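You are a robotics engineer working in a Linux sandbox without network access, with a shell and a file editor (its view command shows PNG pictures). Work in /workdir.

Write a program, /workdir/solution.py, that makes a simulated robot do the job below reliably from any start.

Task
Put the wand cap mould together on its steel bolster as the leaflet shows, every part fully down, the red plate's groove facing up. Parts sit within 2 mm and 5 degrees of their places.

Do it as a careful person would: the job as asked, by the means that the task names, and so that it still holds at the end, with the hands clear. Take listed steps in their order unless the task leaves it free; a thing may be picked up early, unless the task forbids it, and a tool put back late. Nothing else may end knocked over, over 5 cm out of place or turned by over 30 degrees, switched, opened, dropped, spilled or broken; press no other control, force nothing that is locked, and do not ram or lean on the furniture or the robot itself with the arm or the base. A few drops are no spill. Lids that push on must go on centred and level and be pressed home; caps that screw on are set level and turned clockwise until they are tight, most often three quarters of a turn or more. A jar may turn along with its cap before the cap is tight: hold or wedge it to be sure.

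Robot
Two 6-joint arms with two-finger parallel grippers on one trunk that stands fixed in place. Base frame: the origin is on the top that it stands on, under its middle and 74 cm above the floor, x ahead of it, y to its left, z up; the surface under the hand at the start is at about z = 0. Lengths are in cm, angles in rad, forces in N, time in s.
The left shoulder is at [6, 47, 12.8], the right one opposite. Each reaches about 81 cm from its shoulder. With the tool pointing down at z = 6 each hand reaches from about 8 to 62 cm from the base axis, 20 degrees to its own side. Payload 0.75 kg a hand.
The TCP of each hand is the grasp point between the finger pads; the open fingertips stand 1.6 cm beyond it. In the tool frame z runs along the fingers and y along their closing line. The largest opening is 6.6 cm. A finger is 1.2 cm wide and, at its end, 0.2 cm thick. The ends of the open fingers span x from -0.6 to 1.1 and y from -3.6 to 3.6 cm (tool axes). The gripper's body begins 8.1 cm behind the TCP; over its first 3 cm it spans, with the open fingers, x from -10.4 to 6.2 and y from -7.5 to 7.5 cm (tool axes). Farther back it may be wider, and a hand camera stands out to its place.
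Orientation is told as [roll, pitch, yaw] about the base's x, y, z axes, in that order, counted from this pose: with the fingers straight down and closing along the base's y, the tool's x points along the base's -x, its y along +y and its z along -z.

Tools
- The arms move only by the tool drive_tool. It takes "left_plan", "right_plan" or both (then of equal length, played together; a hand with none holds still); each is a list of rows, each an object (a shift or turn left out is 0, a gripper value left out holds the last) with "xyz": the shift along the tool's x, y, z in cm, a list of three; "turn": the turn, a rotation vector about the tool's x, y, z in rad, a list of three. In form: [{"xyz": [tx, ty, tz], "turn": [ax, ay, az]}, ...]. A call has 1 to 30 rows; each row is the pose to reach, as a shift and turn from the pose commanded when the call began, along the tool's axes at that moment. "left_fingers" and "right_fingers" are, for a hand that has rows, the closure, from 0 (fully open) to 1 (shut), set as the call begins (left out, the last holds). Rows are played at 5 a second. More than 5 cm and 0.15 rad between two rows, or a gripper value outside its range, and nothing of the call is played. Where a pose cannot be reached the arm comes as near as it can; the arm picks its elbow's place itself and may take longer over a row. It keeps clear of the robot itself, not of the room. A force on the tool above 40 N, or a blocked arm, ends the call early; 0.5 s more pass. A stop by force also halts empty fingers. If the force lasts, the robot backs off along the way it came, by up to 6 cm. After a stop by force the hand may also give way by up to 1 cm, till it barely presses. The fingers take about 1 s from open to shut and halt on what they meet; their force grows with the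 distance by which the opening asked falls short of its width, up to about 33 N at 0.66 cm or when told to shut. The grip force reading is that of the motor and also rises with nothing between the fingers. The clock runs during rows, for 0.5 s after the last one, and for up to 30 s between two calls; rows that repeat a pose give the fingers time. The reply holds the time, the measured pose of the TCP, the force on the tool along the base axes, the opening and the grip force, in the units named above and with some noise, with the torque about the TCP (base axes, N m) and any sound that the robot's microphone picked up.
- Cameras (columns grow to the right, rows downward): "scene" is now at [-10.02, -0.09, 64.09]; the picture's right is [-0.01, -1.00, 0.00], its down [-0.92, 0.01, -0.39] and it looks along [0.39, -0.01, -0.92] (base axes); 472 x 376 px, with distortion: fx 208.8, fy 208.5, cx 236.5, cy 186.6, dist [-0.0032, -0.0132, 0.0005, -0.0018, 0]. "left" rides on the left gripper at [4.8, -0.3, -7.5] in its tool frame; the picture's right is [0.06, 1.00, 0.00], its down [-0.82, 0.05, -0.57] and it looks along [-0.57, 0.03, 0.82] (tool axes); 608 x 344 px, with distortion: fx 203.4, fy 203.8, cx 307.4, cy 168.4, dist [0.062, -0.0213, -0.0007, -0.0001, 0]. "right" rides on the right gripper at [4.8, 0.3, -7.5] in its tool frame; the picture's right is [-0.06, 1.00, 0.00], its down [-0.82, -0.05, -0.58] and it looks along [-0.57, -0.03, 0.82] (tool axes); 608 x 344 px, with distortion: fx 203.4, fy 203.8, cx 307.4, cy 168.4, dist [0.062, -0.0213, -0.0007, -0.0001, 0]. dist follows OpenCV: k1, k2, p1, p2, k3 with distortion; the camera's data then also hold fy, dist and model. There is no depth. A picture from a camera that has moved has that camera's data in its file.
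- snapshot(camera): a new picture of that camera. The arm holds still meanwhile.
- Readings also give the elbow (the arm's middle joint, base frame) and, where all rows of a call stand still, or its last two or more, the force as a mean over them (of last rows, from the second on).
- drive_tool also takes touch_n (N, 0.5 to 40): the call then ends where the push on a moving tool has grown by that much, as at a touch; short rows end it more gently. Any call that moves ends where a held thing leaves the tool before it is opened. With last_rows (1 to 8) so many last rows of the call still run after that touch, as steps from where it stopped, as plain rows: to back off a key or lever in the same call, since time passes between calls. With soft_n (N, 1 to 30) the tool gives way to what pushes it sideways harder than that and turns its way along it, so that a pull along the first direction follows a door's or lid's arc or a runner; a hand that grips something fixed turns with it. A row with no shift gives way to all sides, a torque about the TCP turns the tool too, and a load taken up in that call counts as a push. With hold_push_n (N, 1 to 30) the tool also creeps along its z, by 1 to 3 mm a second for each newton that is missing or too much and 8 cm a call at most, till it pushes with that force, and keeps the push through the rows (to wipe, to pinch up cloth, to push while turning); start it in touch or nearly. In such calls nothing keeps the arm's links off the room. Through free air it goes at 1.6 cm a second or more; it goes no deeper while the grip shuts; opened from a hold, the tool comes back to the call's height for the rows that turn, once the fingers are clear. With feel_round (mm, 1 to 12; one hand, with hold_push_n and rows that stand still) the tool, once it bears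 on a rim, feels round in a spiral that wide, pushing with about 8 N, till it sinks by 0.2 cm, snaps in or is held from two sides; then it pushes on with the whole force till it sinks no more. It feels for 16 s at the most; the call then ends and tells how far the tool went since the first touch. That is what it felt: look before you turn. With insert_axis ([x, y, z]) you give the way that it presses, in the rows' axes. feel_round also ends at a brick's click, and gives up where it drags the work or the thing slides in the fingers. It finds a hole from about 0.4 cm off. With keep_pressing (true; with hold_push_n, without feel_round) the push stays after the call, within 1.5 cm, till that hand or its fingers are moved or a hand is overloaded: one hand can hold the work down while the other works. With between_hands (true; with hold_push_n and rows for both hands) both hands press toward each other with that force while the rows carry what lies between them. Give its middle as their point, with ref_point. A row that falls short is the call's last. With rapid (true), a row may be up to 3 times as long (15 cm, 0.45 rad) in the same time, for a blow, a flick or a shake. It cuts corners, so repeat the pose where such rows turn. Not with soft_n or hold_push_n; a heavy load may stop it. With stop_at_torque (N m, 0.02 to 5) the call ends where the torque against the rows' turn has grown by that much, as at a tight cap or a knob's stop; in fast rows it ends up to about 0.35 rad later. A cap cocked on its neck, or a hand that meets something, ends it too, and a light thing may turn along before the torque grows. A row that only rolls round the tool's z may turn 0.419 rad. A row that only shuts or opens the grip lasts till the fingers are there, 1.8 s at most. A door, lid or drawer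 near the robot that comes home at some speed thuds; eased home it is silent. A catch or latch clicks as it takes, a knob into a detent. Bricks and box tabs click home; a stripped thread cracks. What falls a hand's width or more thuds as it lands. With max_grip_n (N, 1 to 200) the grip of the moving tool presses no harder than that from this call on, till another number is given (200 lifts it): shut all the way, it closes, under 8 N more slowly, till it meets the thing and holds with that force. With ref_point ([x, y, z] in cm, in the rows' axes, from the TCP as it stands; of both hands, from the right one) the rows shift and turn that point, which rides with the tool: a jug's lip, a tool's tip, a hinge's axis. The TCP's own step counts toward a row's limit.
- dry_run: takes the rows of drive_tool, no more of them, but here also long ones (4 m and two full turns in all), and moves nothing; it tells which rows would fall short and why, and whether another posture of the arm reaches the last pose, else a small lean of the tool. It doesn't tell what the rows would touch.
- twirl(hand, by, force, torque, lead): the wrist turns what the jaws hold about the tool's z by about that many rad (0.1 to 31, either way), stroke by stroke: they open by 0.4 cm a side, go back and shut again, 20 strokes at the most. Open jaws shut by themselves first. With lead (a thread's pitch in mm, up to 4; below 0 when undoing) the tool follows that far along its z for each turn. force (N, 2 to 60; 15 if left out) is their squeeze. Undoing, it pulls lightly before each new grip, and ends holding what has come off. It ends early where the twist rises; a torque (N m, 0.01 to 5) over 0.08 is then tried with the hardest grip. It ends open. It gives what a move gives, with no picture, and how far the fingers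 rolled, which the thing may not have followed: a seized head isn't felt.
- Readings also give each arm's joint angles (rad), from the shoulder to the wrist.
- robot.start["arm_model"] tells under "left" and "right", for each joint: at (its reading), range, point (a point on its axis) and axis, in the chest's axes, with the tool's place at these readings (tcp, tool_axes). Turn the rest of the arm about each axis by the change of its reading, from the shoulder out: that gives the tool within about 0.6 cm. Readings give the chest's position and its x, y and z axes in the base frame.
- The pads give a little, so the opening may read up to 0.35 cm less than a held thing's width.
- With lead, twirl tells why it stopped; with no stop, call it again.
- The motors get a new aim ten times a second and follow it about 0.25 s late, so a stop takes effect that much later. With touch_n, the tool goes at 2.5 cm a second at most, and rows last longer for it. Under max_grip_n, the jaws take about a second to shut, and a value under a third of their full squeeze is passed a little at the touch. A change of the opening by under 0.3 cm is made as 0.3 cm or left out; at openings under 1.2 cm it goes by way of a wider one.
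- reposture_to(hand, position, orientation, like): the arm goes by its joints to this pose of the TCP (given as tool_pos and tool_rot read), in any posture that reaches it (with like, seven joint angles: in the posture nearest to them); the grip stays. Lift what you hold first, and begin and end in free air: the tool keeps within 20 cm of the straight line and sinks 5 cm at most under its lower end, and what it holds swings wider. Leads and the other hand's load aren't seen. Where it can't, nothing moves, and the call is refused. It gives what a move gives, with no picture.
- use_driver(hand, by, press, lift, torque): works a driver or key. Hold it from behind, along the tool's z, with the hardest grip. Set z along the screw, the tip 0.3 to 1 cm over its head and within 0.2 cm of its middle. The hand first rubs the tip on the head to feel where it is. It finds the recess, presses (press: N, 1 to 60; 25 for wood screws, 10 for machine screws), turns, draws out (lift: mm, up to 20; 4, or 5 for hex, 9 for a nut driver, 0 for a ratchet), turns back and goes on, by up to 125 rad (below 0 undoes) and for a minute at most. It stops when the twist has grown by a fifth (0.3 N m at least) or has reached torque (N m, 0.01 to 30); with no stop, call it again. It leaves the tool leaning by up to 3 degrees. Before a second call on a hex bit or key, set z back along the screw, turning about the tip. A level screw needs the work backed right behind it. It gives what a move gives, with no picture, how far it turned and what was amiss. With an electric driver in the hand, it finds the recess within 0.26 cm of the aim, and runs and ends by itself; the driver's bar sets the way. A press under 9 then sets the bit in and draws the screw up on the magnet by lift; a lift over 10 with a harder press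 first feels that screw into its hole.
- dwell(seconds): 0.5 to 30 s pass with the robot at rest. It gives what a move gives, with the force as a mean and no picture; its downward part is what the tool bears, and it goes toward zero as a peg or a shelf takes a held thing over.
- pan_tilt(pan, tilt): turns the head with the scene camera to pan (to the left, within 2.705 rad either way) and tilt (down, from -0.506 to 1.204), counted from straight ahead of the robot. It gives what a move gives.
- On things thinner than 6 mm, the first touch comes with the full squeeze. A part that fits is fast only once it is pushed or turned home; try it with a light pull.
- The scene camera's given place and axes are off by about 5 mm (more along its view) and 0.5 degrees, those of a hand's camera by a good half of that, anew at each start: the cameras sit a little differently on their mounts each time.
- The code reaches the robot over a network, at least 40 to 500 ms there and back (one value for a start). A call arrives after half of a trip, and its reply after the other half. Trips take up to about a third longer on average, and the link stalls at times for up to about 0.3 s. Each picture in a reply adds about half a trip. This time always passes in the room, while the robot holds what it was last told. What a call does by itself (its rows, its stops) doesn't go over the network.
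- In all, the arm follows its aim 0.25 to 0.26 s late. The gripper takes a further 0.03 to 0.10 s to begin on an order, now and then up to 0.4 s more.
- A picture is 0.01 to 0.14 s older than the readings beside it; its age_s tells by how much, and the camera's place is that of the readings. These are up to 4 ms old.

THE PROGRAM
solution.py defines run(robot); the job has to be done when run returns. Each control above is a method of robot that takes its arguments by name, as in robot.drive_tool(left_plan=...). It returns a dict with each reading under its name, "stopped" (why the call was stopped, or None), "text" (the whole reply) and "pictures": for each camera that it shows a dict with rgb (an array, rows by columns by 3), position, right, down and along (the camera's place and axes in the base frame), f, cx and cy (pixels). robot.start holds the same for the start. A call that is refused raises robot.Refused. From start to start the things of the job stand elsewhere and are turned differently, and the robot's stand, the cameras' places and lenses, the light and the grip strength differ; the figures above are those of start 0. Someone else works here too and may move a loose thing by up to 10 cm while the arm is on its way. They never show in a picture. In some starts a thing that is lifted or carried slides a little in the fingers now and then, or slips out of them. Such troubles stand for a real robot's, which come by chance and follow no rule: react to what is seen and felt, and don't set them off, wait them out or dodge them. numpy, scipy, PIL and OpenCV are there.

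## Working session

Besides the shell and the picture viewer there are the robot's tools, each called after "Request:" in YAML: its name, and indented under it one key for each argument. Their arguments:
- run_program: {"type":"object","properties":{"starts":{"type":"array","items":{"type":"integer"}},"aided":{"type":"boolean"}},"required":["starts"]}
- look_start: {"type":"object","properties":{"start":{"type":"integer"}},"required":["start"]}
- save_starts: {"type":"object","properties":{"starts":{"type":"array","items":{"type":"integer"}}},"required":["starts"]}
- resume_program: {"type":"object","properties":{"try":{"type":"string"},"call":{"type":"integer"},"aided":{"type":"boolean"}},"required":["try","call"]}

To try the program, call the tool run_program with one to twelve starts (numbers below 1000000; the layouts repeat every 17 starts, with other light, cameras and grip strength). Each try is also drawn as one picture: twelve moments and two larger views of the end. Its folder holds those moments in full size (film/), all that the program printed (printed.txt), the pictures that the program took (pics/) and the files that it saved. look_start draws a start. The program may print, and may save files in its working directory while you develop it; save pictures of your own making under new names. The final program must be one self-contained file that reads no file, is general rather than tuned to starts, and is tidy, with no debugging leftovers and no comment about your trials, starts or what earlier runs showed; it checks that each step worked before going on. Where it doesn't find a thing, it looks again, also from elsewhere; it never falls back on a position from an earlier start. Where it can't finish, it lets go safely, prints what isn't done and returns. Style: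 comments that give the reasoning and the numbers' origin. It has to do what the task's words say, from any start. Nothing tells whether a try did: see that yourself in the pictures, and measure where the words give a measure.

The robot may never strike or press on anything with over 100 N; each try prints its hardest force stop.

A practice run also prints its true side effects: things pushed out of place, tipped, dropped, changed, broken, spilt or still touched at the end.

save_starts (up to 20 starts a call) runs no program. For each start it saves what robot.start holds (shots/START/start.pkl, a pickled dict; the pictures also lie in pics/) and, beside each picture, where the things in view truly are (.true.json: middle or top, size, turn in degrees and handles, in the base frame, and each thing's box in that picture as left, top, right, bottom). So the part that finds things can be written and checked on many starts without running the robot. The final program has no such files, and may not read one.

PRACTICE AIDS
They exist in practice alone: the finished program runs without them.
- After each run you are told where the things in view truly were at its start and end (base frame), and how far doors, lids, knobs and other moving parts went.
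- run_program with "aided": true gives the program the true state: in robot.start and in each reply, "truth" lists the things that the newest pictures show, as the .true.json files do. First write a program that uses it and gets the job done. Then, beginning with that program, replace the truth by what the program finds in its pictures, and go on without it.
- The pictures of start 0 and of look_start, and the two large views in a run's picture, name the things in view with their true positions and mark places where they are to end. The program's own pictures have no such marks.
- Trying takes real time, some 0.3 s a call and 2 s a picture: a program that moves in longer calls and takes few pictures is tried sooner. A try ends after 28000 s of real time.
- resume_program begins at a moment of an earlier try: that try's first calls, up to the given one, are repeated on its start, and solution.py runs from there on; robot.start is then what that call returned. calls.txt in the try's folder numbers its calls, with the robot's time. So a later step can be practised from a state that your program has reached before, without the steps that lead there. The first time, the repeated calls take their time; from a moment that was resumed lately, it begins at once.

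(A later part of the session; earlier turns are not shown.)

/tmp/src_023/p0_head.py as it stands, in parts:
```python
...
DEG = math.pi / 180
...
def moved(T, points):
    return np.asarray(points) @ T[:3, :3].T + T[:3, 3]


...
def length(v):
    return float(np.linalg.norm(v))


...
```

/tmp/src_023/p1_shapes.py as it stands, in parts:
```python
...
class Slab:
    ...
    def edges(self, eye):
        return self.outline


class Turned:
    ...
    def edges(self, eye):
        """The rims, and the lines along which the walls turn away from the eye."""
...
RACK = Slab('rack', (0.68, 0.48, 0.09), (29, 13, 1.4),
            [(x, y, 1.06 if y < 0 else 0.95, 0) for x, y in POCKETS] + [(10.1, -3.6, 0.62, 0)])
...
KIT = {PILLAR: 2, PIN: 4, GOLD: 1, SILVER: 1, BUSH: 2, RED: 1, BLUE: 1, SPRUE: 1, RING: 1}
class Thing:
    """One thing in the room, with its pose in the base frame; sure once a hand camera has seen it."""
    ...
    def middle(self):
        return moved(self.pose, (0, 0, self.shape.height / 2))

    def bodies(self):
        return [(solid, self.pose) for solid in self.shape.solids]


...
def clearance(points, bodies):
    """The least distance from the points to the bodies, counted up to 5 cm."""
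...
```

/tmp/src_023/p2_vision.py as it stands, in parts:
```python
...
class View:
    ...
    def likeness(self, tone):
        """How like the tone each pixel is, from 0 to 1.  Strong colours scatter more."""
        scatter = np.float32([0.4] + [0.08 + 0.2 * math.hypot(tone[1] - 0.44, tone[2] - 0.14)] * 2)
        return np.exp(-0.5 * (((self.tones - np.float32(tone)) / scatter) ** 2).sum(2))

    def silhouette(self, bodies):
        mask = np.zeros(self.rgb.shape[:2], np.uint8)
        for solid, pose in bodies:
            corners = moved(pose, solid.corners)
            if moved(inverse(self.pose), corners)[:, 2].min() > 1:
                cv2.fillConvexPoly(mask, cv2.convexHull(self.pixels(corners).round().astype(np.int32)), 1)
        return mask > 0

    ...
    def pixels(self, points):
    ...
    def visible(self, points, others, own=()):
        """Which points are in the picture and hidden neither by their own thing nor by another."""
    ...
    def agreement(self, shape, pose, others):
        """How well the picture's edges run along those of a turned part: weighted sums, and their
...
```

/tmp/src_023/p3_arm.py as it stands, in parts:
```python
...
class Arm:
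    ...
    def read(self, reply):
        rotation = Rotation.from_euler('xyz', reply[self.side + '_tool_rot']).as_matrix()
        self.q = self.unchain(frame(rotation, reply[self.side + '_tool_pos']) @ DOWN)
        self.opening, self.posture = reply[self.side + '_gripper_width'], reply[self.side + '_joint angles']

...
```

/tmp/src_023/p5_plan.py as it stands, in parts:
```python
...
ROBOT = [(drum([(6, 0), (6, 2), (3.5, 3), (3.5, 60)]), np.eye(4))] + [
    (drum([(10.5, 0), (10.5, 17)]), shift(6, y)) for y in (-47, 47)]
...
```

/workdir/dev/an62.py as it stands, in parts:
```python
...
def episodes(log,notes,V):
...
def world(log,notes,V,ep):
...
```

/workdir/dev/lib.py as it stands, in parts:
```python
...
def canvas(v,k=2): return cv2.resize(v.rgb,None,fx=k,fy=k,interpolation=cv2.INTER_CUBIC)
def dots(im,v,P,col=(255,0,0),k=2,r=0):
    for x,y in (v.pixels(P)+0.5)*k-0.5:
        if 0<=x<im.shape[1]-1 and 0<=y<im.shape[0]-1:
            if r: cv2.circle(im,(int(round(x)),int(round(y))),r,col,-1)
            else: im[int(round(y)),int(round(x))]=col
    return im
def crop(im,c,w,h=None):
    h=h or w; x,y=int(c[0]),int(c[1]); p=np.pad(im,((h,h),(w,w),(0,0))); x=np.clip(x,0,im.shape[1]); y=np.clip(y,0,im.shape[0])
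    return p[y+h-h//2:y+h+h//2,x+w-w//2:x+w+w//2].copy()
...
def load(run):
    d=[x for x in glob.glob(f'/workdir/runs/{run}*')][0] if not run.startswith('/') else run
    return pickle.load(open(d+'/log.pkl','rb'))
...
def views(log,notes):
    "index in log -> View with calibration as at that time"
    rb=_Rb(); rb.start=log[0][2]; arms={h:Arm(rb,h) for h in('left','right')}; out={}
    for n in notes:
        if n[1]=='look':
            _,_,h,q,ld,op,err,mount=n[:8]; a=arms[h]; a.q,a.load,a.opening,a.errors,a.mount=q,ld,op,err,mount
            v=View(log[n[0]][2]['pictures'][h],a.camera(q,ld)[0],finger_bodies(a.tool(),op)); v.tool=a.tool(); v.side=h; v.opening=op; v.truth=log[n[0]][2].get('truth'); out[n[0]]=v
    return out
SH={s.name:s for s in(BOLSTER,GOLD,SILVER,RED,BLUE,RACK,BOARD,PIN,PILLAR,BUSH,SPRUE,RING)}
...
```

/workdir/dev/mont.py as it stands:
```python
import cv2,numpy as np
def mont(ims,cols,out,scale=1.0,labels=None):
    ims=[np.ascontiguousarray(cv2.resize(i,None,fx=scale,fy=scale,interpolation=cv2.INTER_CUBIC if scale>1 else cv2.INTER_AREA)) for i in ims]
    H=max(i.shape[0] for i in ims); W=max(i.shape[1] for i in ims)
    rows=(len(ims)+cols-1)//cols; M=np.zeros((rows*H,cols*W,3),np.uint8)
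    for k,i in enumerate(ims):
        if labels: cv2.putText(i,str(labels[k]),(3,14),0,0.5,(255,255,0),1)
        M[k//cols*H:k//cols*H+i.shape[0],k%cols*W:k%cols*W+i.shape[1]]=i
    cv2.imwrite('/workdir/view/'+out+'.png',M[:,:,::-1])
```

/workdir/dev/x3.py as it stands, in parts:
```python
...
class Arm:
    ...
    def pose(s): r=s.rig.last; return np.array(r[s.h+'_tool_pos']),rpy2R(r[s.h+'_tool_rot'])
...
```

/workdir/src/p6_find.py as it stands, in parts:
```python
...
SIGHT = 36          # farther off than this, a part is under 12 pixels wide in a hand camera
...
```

```bash
cd /workdir && cat dev/lib.py && cat > dev/an72.py <<'EOF'
exec(open('/workdir/dev/lib.py').read())
G=[g for g in pickle.load(open('/tmp/G.pkl','rb')) if g['par']>25*DEG]
def cls(g):
    if g['true']: return 'lying' if g['tilt']>50 else 'stand'
    if g['near'] in('core pin','guide pillar','guide bush','sprue bush','locating ring') and g['d']<3.2: return 'rival'
    return 'plug' if 'plug' in g['near'] and g['d']<3.5 else 'false'
best={}
for g in G:
    g['M']=g['m']+0.5*(g['c']-0.2)
    g['cls']=cls(g); k=(g['run'],g['ep'],g['shape'],g['cls'],tuple(np.round(g['tc'])) if g['cls'] in('lying','stand','plug') else tuple(np.round(Thing(SH[g['shape']],g['P']).middle()/3)))
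    if k not in best or g['M']>best[k]['M']: best[k]=g
B=sorted(best.values(),key=lambda g:-g['M'])
for g in B:
    if g['cls'] in('false','plug') and max(g['M'],g['m'])>0.58 or g['cls'] in('lying','stand') and min(g['m'],g['M'])<0.8:
        print(g['run'],g['first'],g['view'],g['shape'],g['cls'],g['near'],'d %.1f'%g['d'],np.round(Thing(SH[g['shape']],g['P']).middle(),1),'tilt %.0f M %.2f m %.2f c %.2f nv %d'%(g['tilt'],g['M'],g['m'],g['c'],g['nv']))
EOF
OMP_NUM_THREADS=1 python dev/an72.py
```

```text
import glob,pickle,sys,os,time
sys.path.insert(0,'/workdir/dev')
for _f in sorted(glob.glob('/workdir/src/p*.py')): exec(compile(open(_f).read(),_f,'exec'))
from mont import mont
np.set_printoptions(linewidth=200,suppress=True,precision=3)
def note(*a): pass
def canvas(v,k=2): return cv2.resize(v.rgb,None,fx=k,fy=k,interpolation=cv2.INTER_CUBIC)
def dots(im,v,P,col=(255,0,0),k=2,r=0):
    for x,y in (v.pixels(P)+0.5)*k-0.5:
        if 0<=x<im.shape[1]-1 and 0<=y<im.shape[0]-1:
            if r: cv2.circle(im,(int(round(x)),int(round(y))),r,col,-1)
            else: im[int(round(y)),int(round(x))]=col
    return im
def crop(im,c,w,h=None):
    h=h or w; x,y=int(c[0]),int(c[1]); p=np.pad(im,((h,h),(w,w),(0,0))); x=np.clip(x,0,im.shape[1]); y=np.clip(y,0,im.shape[0])
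    return p[y+h-h//2:y+h+h//2,x+w-w//2:x+w+w//2].copy()
def toolof(r,h): return frame(Rotation.from_euler('xyz',r[h+'_tool_rot']).as_matrix()@np.diag([-1,1,-1]),r[h+'_tool_pos'])
def load(run):
    d=[x for x in glob.glob(f'/workdir/runs/{run}*')][0] if not run.startswith('/') else run
    return pickle.load(open(d+'/log.pkl','rb'))
class _Rb: pass
def views(log,notes):
    "index in log -> View with calibration as at that time"
    rb=_Rb(); rb.start=log[0][2]; arms={h:Arm(rb,h) for h in('left','right')}; out={}
    for n in notes:
        if n[1]=='look':
            _,_,h,q,ld,op,err,mount=n[:8]; a=arms[h]; a.q,a.load,a.opening,a.errors,a.mount=q,ld,op,err,mount
            v=View(log[n[0]][2]['pictures'][h],a.camera(q,ld)[0],finger_bodies(a.tool(),op)); v.tool=a.tool(); v.side=h; v.opening=op; v.truth=log[n[0]][2].get('truth'); out[n[0]]=v
    return out
SH={s.name:s for s in(BOLSTER,GOLD,SILVER,RED,BLUE,RACK,BOARD,PIN,PILLAR,BUSH,SPRUE,RING)}
def scene_of(log,notes):
    i=[n[0] for n in notes if n[1]=='scene'][0]; p=log[i][2]['pictures']['scene']; return View(p,camera_pose(p))
def truth_of(log,upto=10**9):
    tr={}
    for k,a,r in log[:upto]:
        for t in r.get('truth') or (): tr.setdefault((t['name'],tuple(t['centre'])),t)
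    return list(tr.values())
def scatter(sets,xr,yr,title,W=360,H=300):
    im=np.full((H,W,3),255,np.uint8)
    for t in np.linspace(0,1,6):
        cv2.line(im,(int(t*(W-1)),0),(int(t*(W-1)),H),(225,225,225)); cv2.line(im,(0,int((1-t)*(H-1))),(W,int((1-t)*(H-1))),(225,225,225))
        cv2.putText(im,'%.2g'%(xr[0]+t*(xr[1]-xr[0])),(int(t*(W-30)),H-3),0,0.33,(0,120,0)); cv2.putText(im,'%.2g'%(yr[0]+t*(yr[1]-yr[0])),(0,int((1-t)*(H-22))+10),0,0.33,(0,120,0))
    for xs,ys,col in sets:
        for x,y in zip(xs,ys): cv2.circle(im,(int((x-xr[0])/(xr[1]-xr[0])*W),int((1-(y-yr[0])/(yr[1]-yr[0]))*H)),2,col,-1)
    cv2.putText(im,title,(60,12),0,0.45,(0,0,0)); cv2.rectangle(im,(0,0),(W-1,H-1),(0,0,0)); return im
021_start58 False 531 core pin false silver cavity plate d 7.2 [28.6 17.5  1.8] tilt 94 M 0.94 m 1.02 c 0.05 nv 6
019_start49 True 63 guide pillar false silver cavity plate d 5.3 [42.7  5.4  3.3] tilt 92 M 0.94 m 0.72 c 0.63 nv 7
023_start69 False 287 core pin false silver cavity plate d 7.2 [26.6 18.9  2.3] tilt 0 M 0.87 m 0.97 c 0.01 nv 13
019_start49 True 63 guide pillar false silver cavity plate d 6.4 [39.4  4.4  3.3] tilt 92 M 0.87 m 0.70 c 0.53 nv 9
021_start58 False 362 core pin lying core pin d 0.2 [ 25.  -17.9   1. ] tilt 94 M 0.87 m 0.70 c 0.54 nv 13
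021_start53 False 741 guide bush stand guide bush d 0.7 [ 36.9 -24.8   1.7] tilt 0 M 0.79 m 0.77 c 0.24 nv 6
021_start53 False 653 guide bush stand guide bush d 0.7 [ 36.8 -24.7   1.7] tilt 0 M 0.78 m 0.73 c 0.31 nv 9
023_start75 False 396 core pin lying core pin d 0.3 [ 18.4 -25.3   1. ] tilt 94 M 0.78 m 0.56 c 0.64 nv 14
021_start58 False 391 core pin false silver cavity plate d 8.1 [27.8 17.6  1.7] tilt 95 M 0.77 m 0.84 c 0.06 nv 3
019_start49 True 90 guide pillar false blue top plate d 8.8 [39.9 20.4  2.2] tilt 92 M 0.75 m 0.85 c 0.01 nv 4
021_start58 False 483 core pin lying core pin d 0.4 [ 24.2 -18.    0.9] tilt 95 M 0.74 m 0.63 c 0.40 nv 9
019_start49 True 66 core pin false silver cavity plate d 6.8 [39.7  3.9  3.3] tilt 95 M 0.73 m 0.53 c 0.61 nv 7
023_start70 True 70 guide pillar false core pin d 12.3 [ 52.2 -18.    0.7] tilt 92 M 0.72 m 0.61 c 0.42 nv 12
021_start53 False 513 guide bush stand guide bush d 0.5 [ 36.8 -24.8   1.7] tilt 0 M 0.70 m 0.67 c 0.26 nv 11
023_start75 True 88 guide bush false plate board d 7.1 [41.9 27.   1.7] tilt 90 M 0.69 m 0.69 c 0.20 nv 9
021_start58 False 486 core pin false silver cavity plate d 7.3 [27.6 13.7  2.3] tilt 0 M 0.68 m 0.81 c -0.06 nv 10
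023_start72 True 72 locating ring false silver cavity plate d 7.2 [ 16.1 -18.4   1.7] tilt 33 M 0.66 m 0.66 c 0.20 nv 12
019_start45 True 60 guide pillar false silver cavity plate d 5.8 [30.4  5.9  4.7] tilt 92 M 0.66 m 0.56 c 0.39 nv 10
021_start58 False 499 core pin lying core pin d 0.3 [ 24.7 -17.5   0.9] tilt 95 M 0.65 m 0.55 c 0.40 nv 8
019_start49 True 66 locating ring false silver cavity plate d 7.5 [41.6  2.9  3. ] tilt 1 M 0.65 m 0.51 c 0.48 nv 7
019_start42 True 93 guide bush false plate board d 7.1 [41.5 33.   1.7] tilt 90 M 0.64 m 0.64 c 0.21 nv 8
019_start48 True 73 core pin false guide pillar d 3.2 [ 37.5 -12.1   2.1] tilt 94 M 0.64 m 0.63 c 0.21 nv 9
023_start69 True 92 guide bush false plate board d 7.4 [41.4 32.4  1.6] tilt 90 M 0.63 m 0.64 c 0.19 nv 7
023_start68 True 67 guide pillar false core pin d 5.7 [ 47.6 -17.7   3.5] tilt 0 M 0.61 m 0.57 c 0.28 nv 5
019_start48 True 96 guide bush false plate board d 7.9 [41.  32.1  1.6] tilt 90 M 0.61 m 0.62 c 0.18 nv 3
023_start72 True 72 guide pillar false silver cavity plate d 5.2 [ 16.  -13.3   5.9] tilt 0 M 0.61 m 0.72 c -0.03 nv 10
019_start49 True 90 locating ring false silver cavity plate d 18.1 [53.8 23.5  1.3] tilt 15 M 0.60 m 0.56 c 0.28 nv 4
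023_start72 True 69 locating ring false core pin d 8.6 [ 30.1 -11.1   0.6] tilt 2 M 0.60 m 0.61 c 0.18 nv 7
019_start49 True 90 guide pillar false silver cavity plate d 5.6 [43.6  5.3  3.3] tilt 92 M 0.59 m 0.51 c 0.36 nv 7
019_start48 True 64 guide pillar false guide pillar d 9.3 [ 27.5 -14.1   1.8] tilt 92 M 0.58 m 0.55 c 0.26 nv 16
021_start53 False 754 guide bush false plate board d 6.7 [38.9 31.6  1.6] tilt 90 M 0.58 m 0.62 c 0.12 nv 7
021_start58 False 531 core pin false silver cavity plate d 5.8 [39.7 17.6  1.7] tilt 95 M 0.58 m 0.61 c 0.14 nv 4
019_start48 True 99 guide bush false silver cavity plate d 8.8 [41.  23.2  1.7] tilt 90 M 0.58 m 0.60 c 0.16 nv 3
021_start58 False 449 core pin false silver cavity plate d 7.9 [27.7 17.7  1.7] tilt 95 M 0.57 m 0.66 c 0.03 nv 10
023_start74 True 73 guide pillar plug black hose plug d 2.2 [ 46.5 -44.2   0.7] tilt 92 M 0.57 m 0.59 c 0.15 nv 7
019_start49 True 87 guide bush false gold stripper plate d 2.0 [33.7 36.1  3.8] tilt 0 M 0.55 m 0.68 c -0.05 nv 3
019_start49 True 87 guide bush false gold stripper plate d 3.9 [31.4 36.2  3.8] tilt 0 M 0.55 m 0.67 c -0.04 nv 3
021_start53 False 754 guide bush false plate board d 6.7 [38.8 31.1  1.6] tilt 90 M 0.54 m 0.59 c 0.10 nv 5
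019_start49 True 90 guide pillar false silver cavity plate d 10.4 [42.9 20.5  1.4] tilt 92 M 0.54 m 0.61 c 0.07 nv 4
019_start42 True 96 guide bush false blue top plate d 6.9 [40.4 24.5  2.5] tilt 90 M 0.54 m 0.58 c 0.12 nv 5
019_start48 True 96 guide bush false gold stripper plate d 2.1 [34.5 36.1  3.7] tilt 0 M 0.53 m 0.67 c -0.08 nv 3
021_start58 False 449 core pin false silver cavity plate d 5.4 [38.9 17.8  2.6] tilt 94 M 0.53 m 0.62 c 0.04 nv 11
019_start42 True 96 core pin false silver cavity plate d 6.0 [39.3 23.2  1.7] tilt 95 M 0.53 m 0.65 c -0.04 nv 5
023_start74 True 79 locating ring false locating ring d 3.5 [ 48.1 -28.9   0.6] tilt 2 M 0.53 m 0.65 c -0.03 nv 5
019_start43 True 59 locating ring false core pin d 5.6 [ 52.2 -27.3   0.6] tilt 3 M 0.52 m 0.62 c 0.01 nv 9
023_start72 True 72 core pin false silver cavity plate d 3.7 [ 16.3 -11.    4.7] tilt 0 M 0.50 m 0.60 c -0.01 nv 10
020_start40 False 736 locating ring false locating ring d 3.7 [ 48.2 -28.5   1.3] tilt 18 M 0.49 m 0.63 c -0.08 nv 8
021_start58 False 391 core pin false silver cavity plate d 5.7 [39.6 17.6  1.7] tilt 94 M 0.49 m 0.58 c 0.02 nv 3
023_start69 False 248 core pin false silver cavity plate d 6.2 [38.7 23.2  1.8] tilt 94 M 0.49 m 0.59 c -0.00 nv 11
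023_start70 True 70 locating ring false core pin d 6.6 [ 48.7 -27.1   0.6] tilt 3 M 0.48 m 0.60 c -0.04 nv 16
019_start36 True 70 locating ring false core pin d 6.7 [ 48.4 -26.8   0.6] tilt 3 M 0.48 m 0.60 c -0.05 nv 14
019_start49 True 87 guide bush false gold stripper plate d 2.0 [36.  36.2  3.8] tilt 0 M 0.48 m 0.62 c -0.07 nv 3
021_start58 False 394 core pin false blue top plate d 6.2 [30.  19.3  2.5] tilt 95 M 0.48 m 0.64 c -0.12 nv 5
019_start48 True 96 guide bush false gold stripper plate d 3.9 [36.7 36.2  3.7] tilt 0 M 0.47 m 0.61 c -0.07 nv 2
020_start40 False 736 locating ring false locating ring d 3.8 [ 48.1 -28.4   1.7] tilt 29 M 0.47 m 0.61 c -0.08 nv 8
019_start49 True 90 core pin false silver cavity plate d 3.9 [40.7 11.6  5.6] tilt 0 M 0.46 m 0.73 c -0.34 nv 3
019_start45 True 73 guide bush false gold stripper plate d 4.6 [39.4 25.4  3.4] tilt 90 M 0.46 m 0.60 c -0.08 nv 5
019_start49 True 90 core pin false silver cavity plate d 2.4 [40.9 11.4  4.1] tilt 95 M 0.46 m 0.70 c -0.28 nv 3
020_start40 False 742 locating ring false locating ring d 3.8 [ 48.4 -28.5   0.5] tilt 1 M 0.45 m 0.58 c -0.07 nv 8
019_start49 True 78 guide pillar false core pin d 7.1 [40.2  0.4  3. ] tilt 92 M 0.43 m 0.60 c -0.13 nv 9
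019_start49 True 90 core pin false silver cavity plate d 3.5 [40.9  9.6  5.4] tilt 0 M 0.42 m 0.67 c -0.30 nv 3
019_start49 True 90 core pin false silver cavity plate d 3.2 [41.3  7.7  3.9] tilt 95 M 0.36 m 0.58 c -0.24 nv 4
019_start36 True 73 core pin false guide bush d 11.1 [50.   2.1  1. ] tilt 94 M 0.33 m 0.60 c -0.33 nv 7
019_start42 True 70 core pin false mould bolster d 2.2 [31.4  0.1  3.2] tilt 95 M 0.31 m 0.58 c -0.34 nv 5
023_start74 False 1150 locating ring stand locating ring d 1.0 [32.4  3.4  9.8] tilt 31 M 0.15 m 0.18 c 0.13 nv 5
```

```bash
cd /workdir && cat dev/an61.py; OMP_NUM_THREADS=1 python dev/show.py 023_start69 200 420 -lower -cal -scan -mould | cut -c1-170 | head -120
```

```text
exec(open('/workdir/dev/lib.py').read())
log,notes=load(sys.argv[1]); a,b=map(int,sys.argv[2:4]); c=np.array(list(map(float,sys.argv[4:7]))); V=views(log,notes)
G=[n for n in notes if n[1]=='guess' and a<=n[0]<=b and length(Thing(SH[n[2]],n[3]).middle()-c)<1.5]
g=max(G,key=lambda n:n[4]); sh,P=SH[g[2]],g[3]; print(g[0],Thing(sh,P).middle(),g[4])
ims=[];lab=[]
for i in sorted(V):
    v=V[i]
    if a<=i<=b and length(v.pose[:3,3]-c)<SIGHT+2 and v.inside(v.pixels(c)):
        s=v.agreement(sh,P,[]); m=(s[0]/(s[1]+4)).mean()/sh.plain
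        im=canvas(v,4); e=v.edges(sh,P,[]); dots(im,v,moved(P,e[::2,:3]),(255,0,0),4,1)
        ims.append(crop(im,v.pixels(c)*4,300)); lab.append('%d m%.2f d%.0f'%(i,m,length(v.pose[:3,3]-c))); print(i,v.side,v.pose[:3,3].round(0),'%.2f'%m,s[1].round(0))
mont(ims[:20],5,'a',1,lab[:20])
207 reached [0.04 0.05 0.04]
208 fit pre core pin @[40.5   4.8  -0.11]t0 0.71 [-0.04  0.03 -0.04  0.02 -0.25  1.46] 1.01
209 shut core pin 1.51
214 fit grip core pin @[35.88  8.77  4.75]t0 0.82 [0.21 0.01 0.12 0.39 0.11 0.08]
227 fit grip core pin @[28.36  6.84  0.65]t0 0.90 [-0.02  0.    0.    0.    0.02  0.  ]
227 lowered core pin -0.08 0.10 [1.5999999999999999] @[ 0.01 -0.14 -0.09]t0
234 fit seat core pin @[28.25  6.93  0.72]t1 0.75 [ 0.01  0.01 -0.08 -0.93 -0.01 -0.  ] 0.96
239 scene
239 trouble the core pin cannot be gripped as it lies
241 scene
248 guess core pin @[38.97 20.95  1.94]t94 0.64 0.00
251 guess core pin @[26.66 19.17  0.04]t0 0.76 0.84
251 guess core pin @[38.97 20.95  1.94]t94 0.69 0.00
254 guess core pin @[26.66 19.17  0.04]t0 0.76 0.84
254 guess core pin @[29.03 20.66  1.94]t95 0.68 1.11
254 guess core pin @[39.68 21.27  3.77]t0 0.53 1.04
254 guess core pin @[38.97 20.95  1.94]t94 0.53 0.69
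254 guess core pin @[41.24 20.45  1.97]t95 0.51 0.97
257 guess core pin @[26.66 19.17  0.04]t0 0.87 0.87
257 trouble the core pin cannot be gripped as it lies
263 scene
273 guess core pin @[28.66  6.13  3.52]t95 0.52 0.40
277 guess core pin @[28.66  6.13  3.52]t95 0.52 0.40
280 guess core pin @[28.66  6.13  3.52]t95 0.52 0.40
287 guess core pin @[26.57 18.9   0.01]t0 0.71 1.47
290 guess core pin @[26.57 18.9   0.01]t0 0.71 1.47
293 guess core pin @[26.57 18.9   0.01]t0 0.74 1.47
299 guess core pin @[26.57 18.9   0.01]t0 0.74 1.47
302 guess core pin @[ 32.76 -46.88  -0.02]t0 0.94 0.00
302 guess core pin @[26.57 18.9   0.01]t0 0.74 1.47
305 guess core pin @[ 32.76 -46.88  -0.02]t0 1.06 0.34
305 guess core pin @[ 32.78 -46.89  -0.02]t0 1.05 0.34
305 guess core pin @[26.57 18.9   0.01]t0 0.73 1.47
305 guess core pin @[ 34.5  -49.67   1.07]t94 0.56 0.31
308 guess core pin @[ 32.78 -46.85  -0.03]t0 1.08 0.34
308 guess core pin @[ 32.78 -46.85  -0.03]t0 1.08 0.34
308 guess core pin @[ 32.76 -46.88  -0.02]t0 1.08 0.34
308 guess core pin @[ 32.78 -46.89  -0.02]t0 1.07 0.34
308 guess core pin @[26.57 18.9   0.01]t0 0.73 1.47
308 guess core pin @[ 32.64 -45.71   1.09]t95 0.59 0.36
308 guess core pin @[ 32.64 -45.71   1.09]t95 0.59 0.36
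312 guess core pin @[ 32.78 -46.86  -0.03]t0 1.13 0.50
312 plan core pin right @[ 21.19 -34.2   -0.02]t0 @[0.44 0.4  4.09]t168
315 fit pre core pin @[ 21.15 -34.03  -0.07]t0 0.72 [-0.04  0.16 -0.05  0.09  0.08 -0.21] 0.96
322 reached [-0.01  0.07 -0.03]
323 fit pre core pin @[ 21.15 -34.    -0.07]t0 0.81 [ 0.01  0.04  0.   -0.24  0.27  0.63] 1.02
324 shut core pin 1.51
330 fit grip core pin @[21.67 -2.14  4.93]t0 0.87 [-0.05 -0.    0.06  0.19 -0.01  0.04]
343 fit grip core pin @[28.77  4.47  0.84]t0 0.80 [-0.    0.   -0.01  0.    0.08 -0.  ]
343 lowered core pin 0.04 0.10 [1.5999999999999999] @[-0.04  0.01  0.05]t0
350 fit seat core pin @[28.68  4.52  0.74]t1 0.74 [-0.02  0.   -0.06 -1.39  0.26 -0.  ] 0.95
355 scene
355 plan core pin right @[ 15.6  -34.02  -0.03]t0 @[0.32 0.5  4.09]t168
359 fit pre core pin @[ 15.63 -33.87  -0.07]t0 0.72 [ 0.03  0.15 -0.04 -0.03  0.05 -0.36] 1.00
366 reached [0.04 0.03 0.07]
367 fit pre core pin @[ 15.61 -33.9   -0.04]t0 0.74 [-0.01 -0.03  0.04 -0.17  0.17  0.03] 1.00
368 shut core pin 1.51
373 fit grip core pin @[22.53 -4.79  4.93]t0 0.92 [-0.04 -0.    0.05  0.37  0.01  0.08]
386 fit grip core pin @[29.32  1.92  0.81]t0 0.87 [-0.01  0.    0.01  0.02 -0.07  0.  ]
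386 lowered core pin 0.04 0.10 [1.5999999999999999] @[-0.02 -0.    0.02]t0
393 fit seat core pin @[29.08  1.94  0.75]t3 0.73 [-0.01 -0.15 -0.05 -3.19  0.22 -0.  ] 0.96
398 scene
398 plan core pin right @[ 32.78 -46.86  -0.03]t0 @[0.6  0.04 4.09]t168
401 fit pre core pin @[ 32.79 -46.81  -0.05]t0 0.69 [ 0.    0.05 -0.02  0.07  0.05 -2.23] 1.00
408 reached [ 0.02  0.04 -0.06]
409 fit pre core pin @[ 32.79 -46.77  -0.09]t0 0.76 [ 0.    0.03 -0.04  0.01  0.28 -0.65] 1.00
410 shut core pin 1.51
415 fit grip core pin @[23.   -7.27  5.05]t1 0.83 [-0.07 -0.01  0.12 -0.11  0.19 -0.02]
```

```bash
cd /workdir && OMP_NUM_THREADS=1 python dev/show.py 023_start69 0 125 -lower -cal -scan -mould | grep -E "26\.[5-7] +1[89]" | cut -c1-170 | head -20;  OMP_NUM_THREADS=1 python dev/an61.py 023_start69 50 312 26.6 19 2.3
```

```text
257 [26.662 19.17   2.286] 0.8725787939961621
54 right [20. -3. 22.] 0.00 [0. 0. 0. 0.]
57 right [ 25. -11.  22.] 0.34 [19. 39. 16. 41.]
79 right [10. -6. 26.] 0.00 [0. 0. 0. 0.]
95 left [21. 28. 26.] 0.33 [ 3. 32. 12. 26.]
98 left [21. 20. 26.] 0.71 [ 9. 24. 17. 24.]
101 left [21. 13. 26.] 0.56 [12. 29. 15. 29.]
128 right [28. 10. 19.] 0.10 [ 0. 20. 12. 17.]
189 right [23. -1. 19.] 0.00 [0. 0. 0. 0.]
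199 left [43.  4. 17.] 0.00 [0. 0. 0. 0.]
208 left [43.  4. 12.] 0.00 [0. 0. 0. 0.]
245 left [20. 29. 26.] 0.53 [17. 32. 13. 32.]
248 left [20. 21. 26.] 0.63 [ 9. 28. 16. 27.]
251 left [20.  5. 26.] 0.67 [18. 34. 13. 36.]
257 left [38. 13. 26.] 0.51 [18. 31. 13. 33.]
267 left [20. 21. 25.] 0.59 [10. 28. 16. 25.]
270 left [19. 14. 26.] 0.57 [12. 27. 16. 28.]
273 left [28. 14. 26.] 0.76 [ 9. 23. 17. 25.]
277 left [39. 40. 26.] 0.42 [21. 38. 14. 39.]
284 left [10.  6. 26.] 0.15 [ 0.  0.  6. 31.]
287 left [20. -3. 26.] 0.56 [21. 38. 13. 38.]
290 left [29. -3. 26.] 0.00 [0. 0. 0. 0.]
293 left [38.  5. 26.] 0.68 [18. 37.  8.  5.]
```

View /workdir/view/a.png

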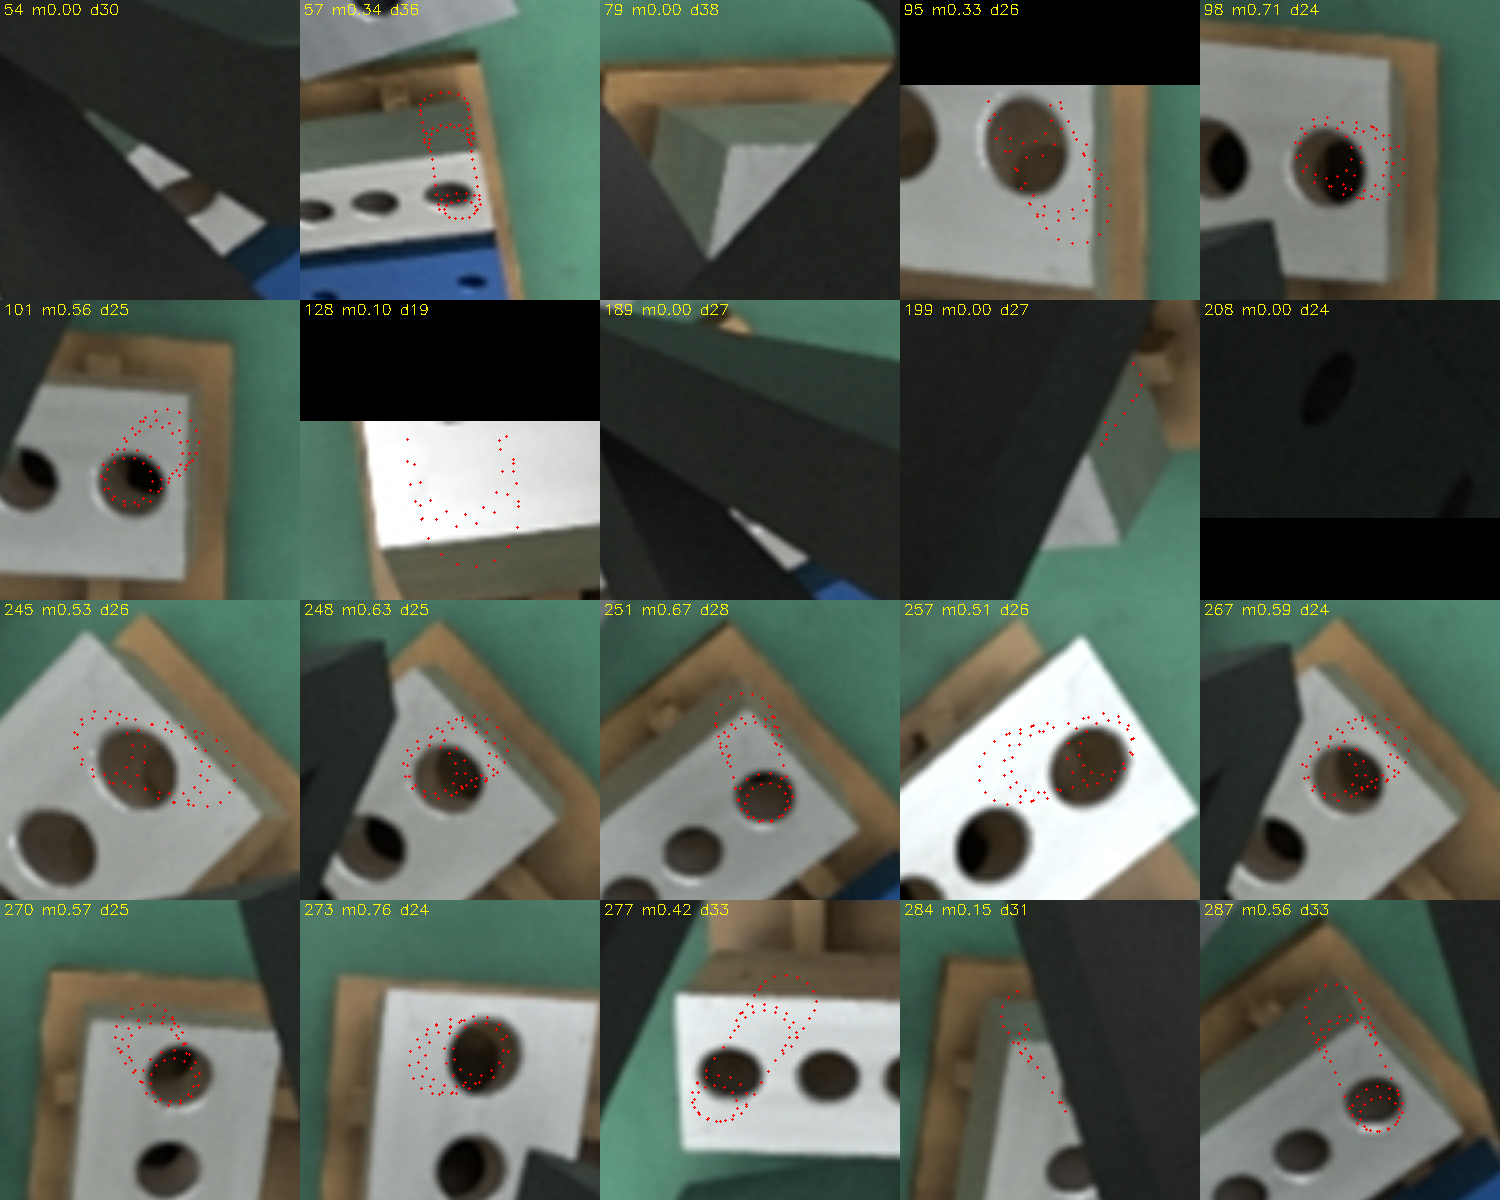

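```bash
cd /workdir && cat > dev/an73.py <<'EOF'
exec(open('/workdir/dev/lib.py').read())
G=[g for g in pickle.load(open('/tmp/G.pkl','rb')) if g['par']>25*DEG]
want=[('021_start58',531,'core pin',(28.6,17.5,1.8)),('019_start49',63,'guide pillar',(42.7,5.4,3.3)),('019_start49',90,'guide pillar',(39.9,20.4,2.2)),('023_start70',70,'guide pillar',(52.2,-18,0.7)),('023_start75',88,'guide bush',(41.9,27,1.7))]
ims=[];lab=[]
for run,i0,name,c in want:
    g=min([g for g in G if g['run']==run and g['view']==i0 and g['shape']==name],key=lambda g:length(Thing(SH[name],g['P']).middle()-c))
    log,notes=load(run); V=views(log,notes); sh,P=SH[name],g['P']; c=np.array(c,float); k=0
    for i in sorted(V,key=lambda i:abs(i-i0)):
        v=V[i]
        if i>=g['ep'] and length(v.pose[:3,3]-c)<SIGHT-3 and v.visible(c[None],[])[0] and k<5:
            im=canvas(v,4); e=v.edges(sh,P,[]); dots(im,v,moved(P,e[::2,:3]),(255,0,0),4,1)
            ims.append(crop(im,v.pixels(c)*4,300)); lab.append('%s %d'%(run[4:],i)); k+=1
    while k<5: ims.append(np.zeros((300,300,3),np.uint8)); lab.append(''); k+=1
mont(ims,5,'a',1,lab)
EOF
OMP_NUM_THREADS=1 python dev/an73.py
```

```text
(no output)
```

View /workdir/view/a.png

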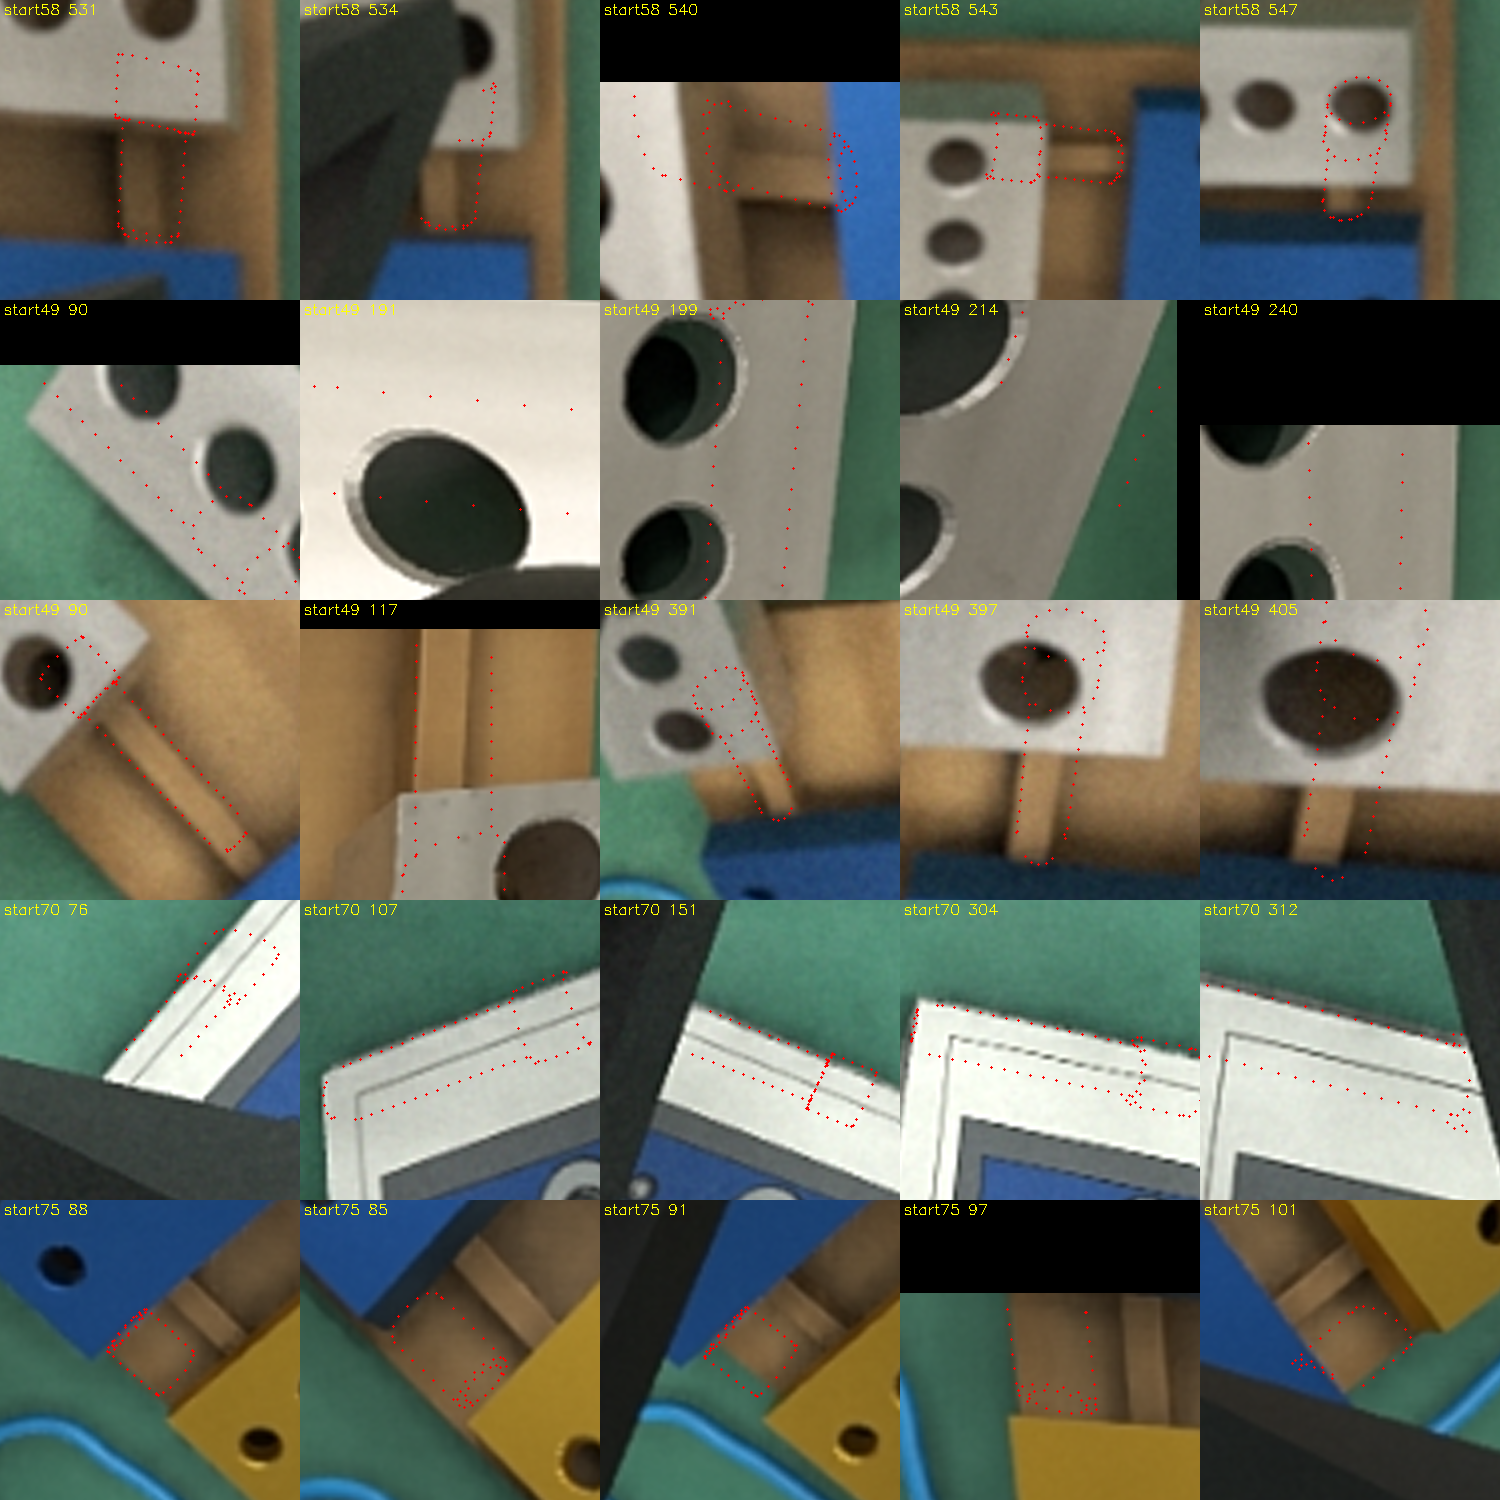

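```bash
cd /workdir && cat > dev/an74.py <<'EOF'
exec(open('/workdir/dev/an62.py').read().split("if __name__")[0])
G=[g for g in pickle.load(open('/tmp/G.pkl','rb')) if g['par']>25*DEG and g['m']>0.4]
def cls(g):
    if g['true']: return 'lying' if g['tilt']>50 else 'stand'
    if g['near'] in('core pin','guide pillar','guide bush','sprue bush','locating ring') and g['d']<3.2: return 'rival'
    return 'plug' if 'plug' in g['near'] and g['d']<3.5 else 'false'
for g in G: g['cls']=cls(g)
G=[g for g in G if g['cls']!='rival']
def con(v,sh,P,cache):
    if sh.name not in cache: cache[sh.name]=v.likeness(sh.tone)
    if 'free' not in cache: cache['free']=~v.silhouette(v.fingers)
    mask=v.silhouette([(s,P) for s in sh.solids]).astype(np.uint8); L=cache[sh.name]; free=cache['free']
    core=(cv2.erode(mask,np.ones((5,5)))>0)&free; around=((cv2.dilate(mask,np.ones((15,15)))-cv2.dilate(mask,np.ones((5,5))))>0)&free
    if core.sum()<5 or around.sum()<5: return None
    return [L[core].mean(),L[around].mean(),*np.percentile(L[around],[70,80,90])]
for run in sorted({g['run'] for g in G}):
    log,notes=load(run); V=views(log,notes)
    for first,ep in episodes(log,notes,V):
        H=[g for g in G if g['run']==run and g['ep']==ep[0]]
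        if not H: continue
        ep=ep[:24]; F,T,D=world(log,notes,V,ep); caches={i:{} for i in ep}
        plates=[b for t in F.things if t.shape in KIT for b in t.bodies()]
        others=F.bodies(*[t for t in F.things if t.shape is RACK])+F.screens+ROBOT
        for g in H:
            sh,P=SH[g['shape']],g['P']
            g['clear']=clearance(moved(P,np.outer((0.2,0.5,0.8),(0,0,sh.height))),plates)
            rows=[]
            for i in ep:
                v=V[i]
                if length((v.pose-P)[:3,3])<SIGHT+2 and v.agreement(sh,P,others)[1].sum()>15:
                    c=con(v,sh,P,caches[i])
                    if c: rows.append(c)
            g['rows']=np.array(rows).reshape(-1,5)
    print(run,flush=True)
pickle.dump(G,open('/tmp/G2.pkl','wb'))
EOF
time OMP_NUM_THREADS=1 python dev/an74.py; grep -n "def clearance" -A12 src/p1_shapes.py src/p4_world.py src/p5_plan.py
```

```text
019_start36
019_start42
019_start43
019_start45
019_start48
019_start49
020_start40
021_start53
021_start56
021_start58
021_start60
021_start61
022_start58
022_start62
022_start65
022_start66
023_start68
023_start69
023_start70
023_start71
023_start72
023_start73
023_start74
023_start75
023_start79
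023_start80
src/p1_shapes.py:226:def clearance(points, bodies):
src/p1_shapes.py-227-    """The least distance from the points to the bodies, counted up to 5 cm."""
src/p1_shapes.py-228-    least = 5.0
src/p1_shapes.py-229-    low, high = points.min(0), points.max(0)
src/p1_shapes.py-230-    for solid, pose in bodies:
src/p1_shapes.py-231-        middle = moved(pose, solid.middle)
src/p1_shapes.py-232-        if length(middle - np.clip(middle, low, high)) - solid.radius < least:
src/p1_shapes.py-233-            near = points[((points - middle) ** 2).sum(1) < (solid.radius + max(least, 0)) ** 2]
src/p1_shapes.py-234-            if len(near):
src/p1_shapes.py-235-                least = min(least, solid.distance(moved(inverse(pose), near)).min())
src/p1_shapes.py-236-    return least
src/p1_shapes.py-237-
src/p1_shapes.py-238-
real	3m14.440s
user	3m9.235s
sys	0m4.223s
```

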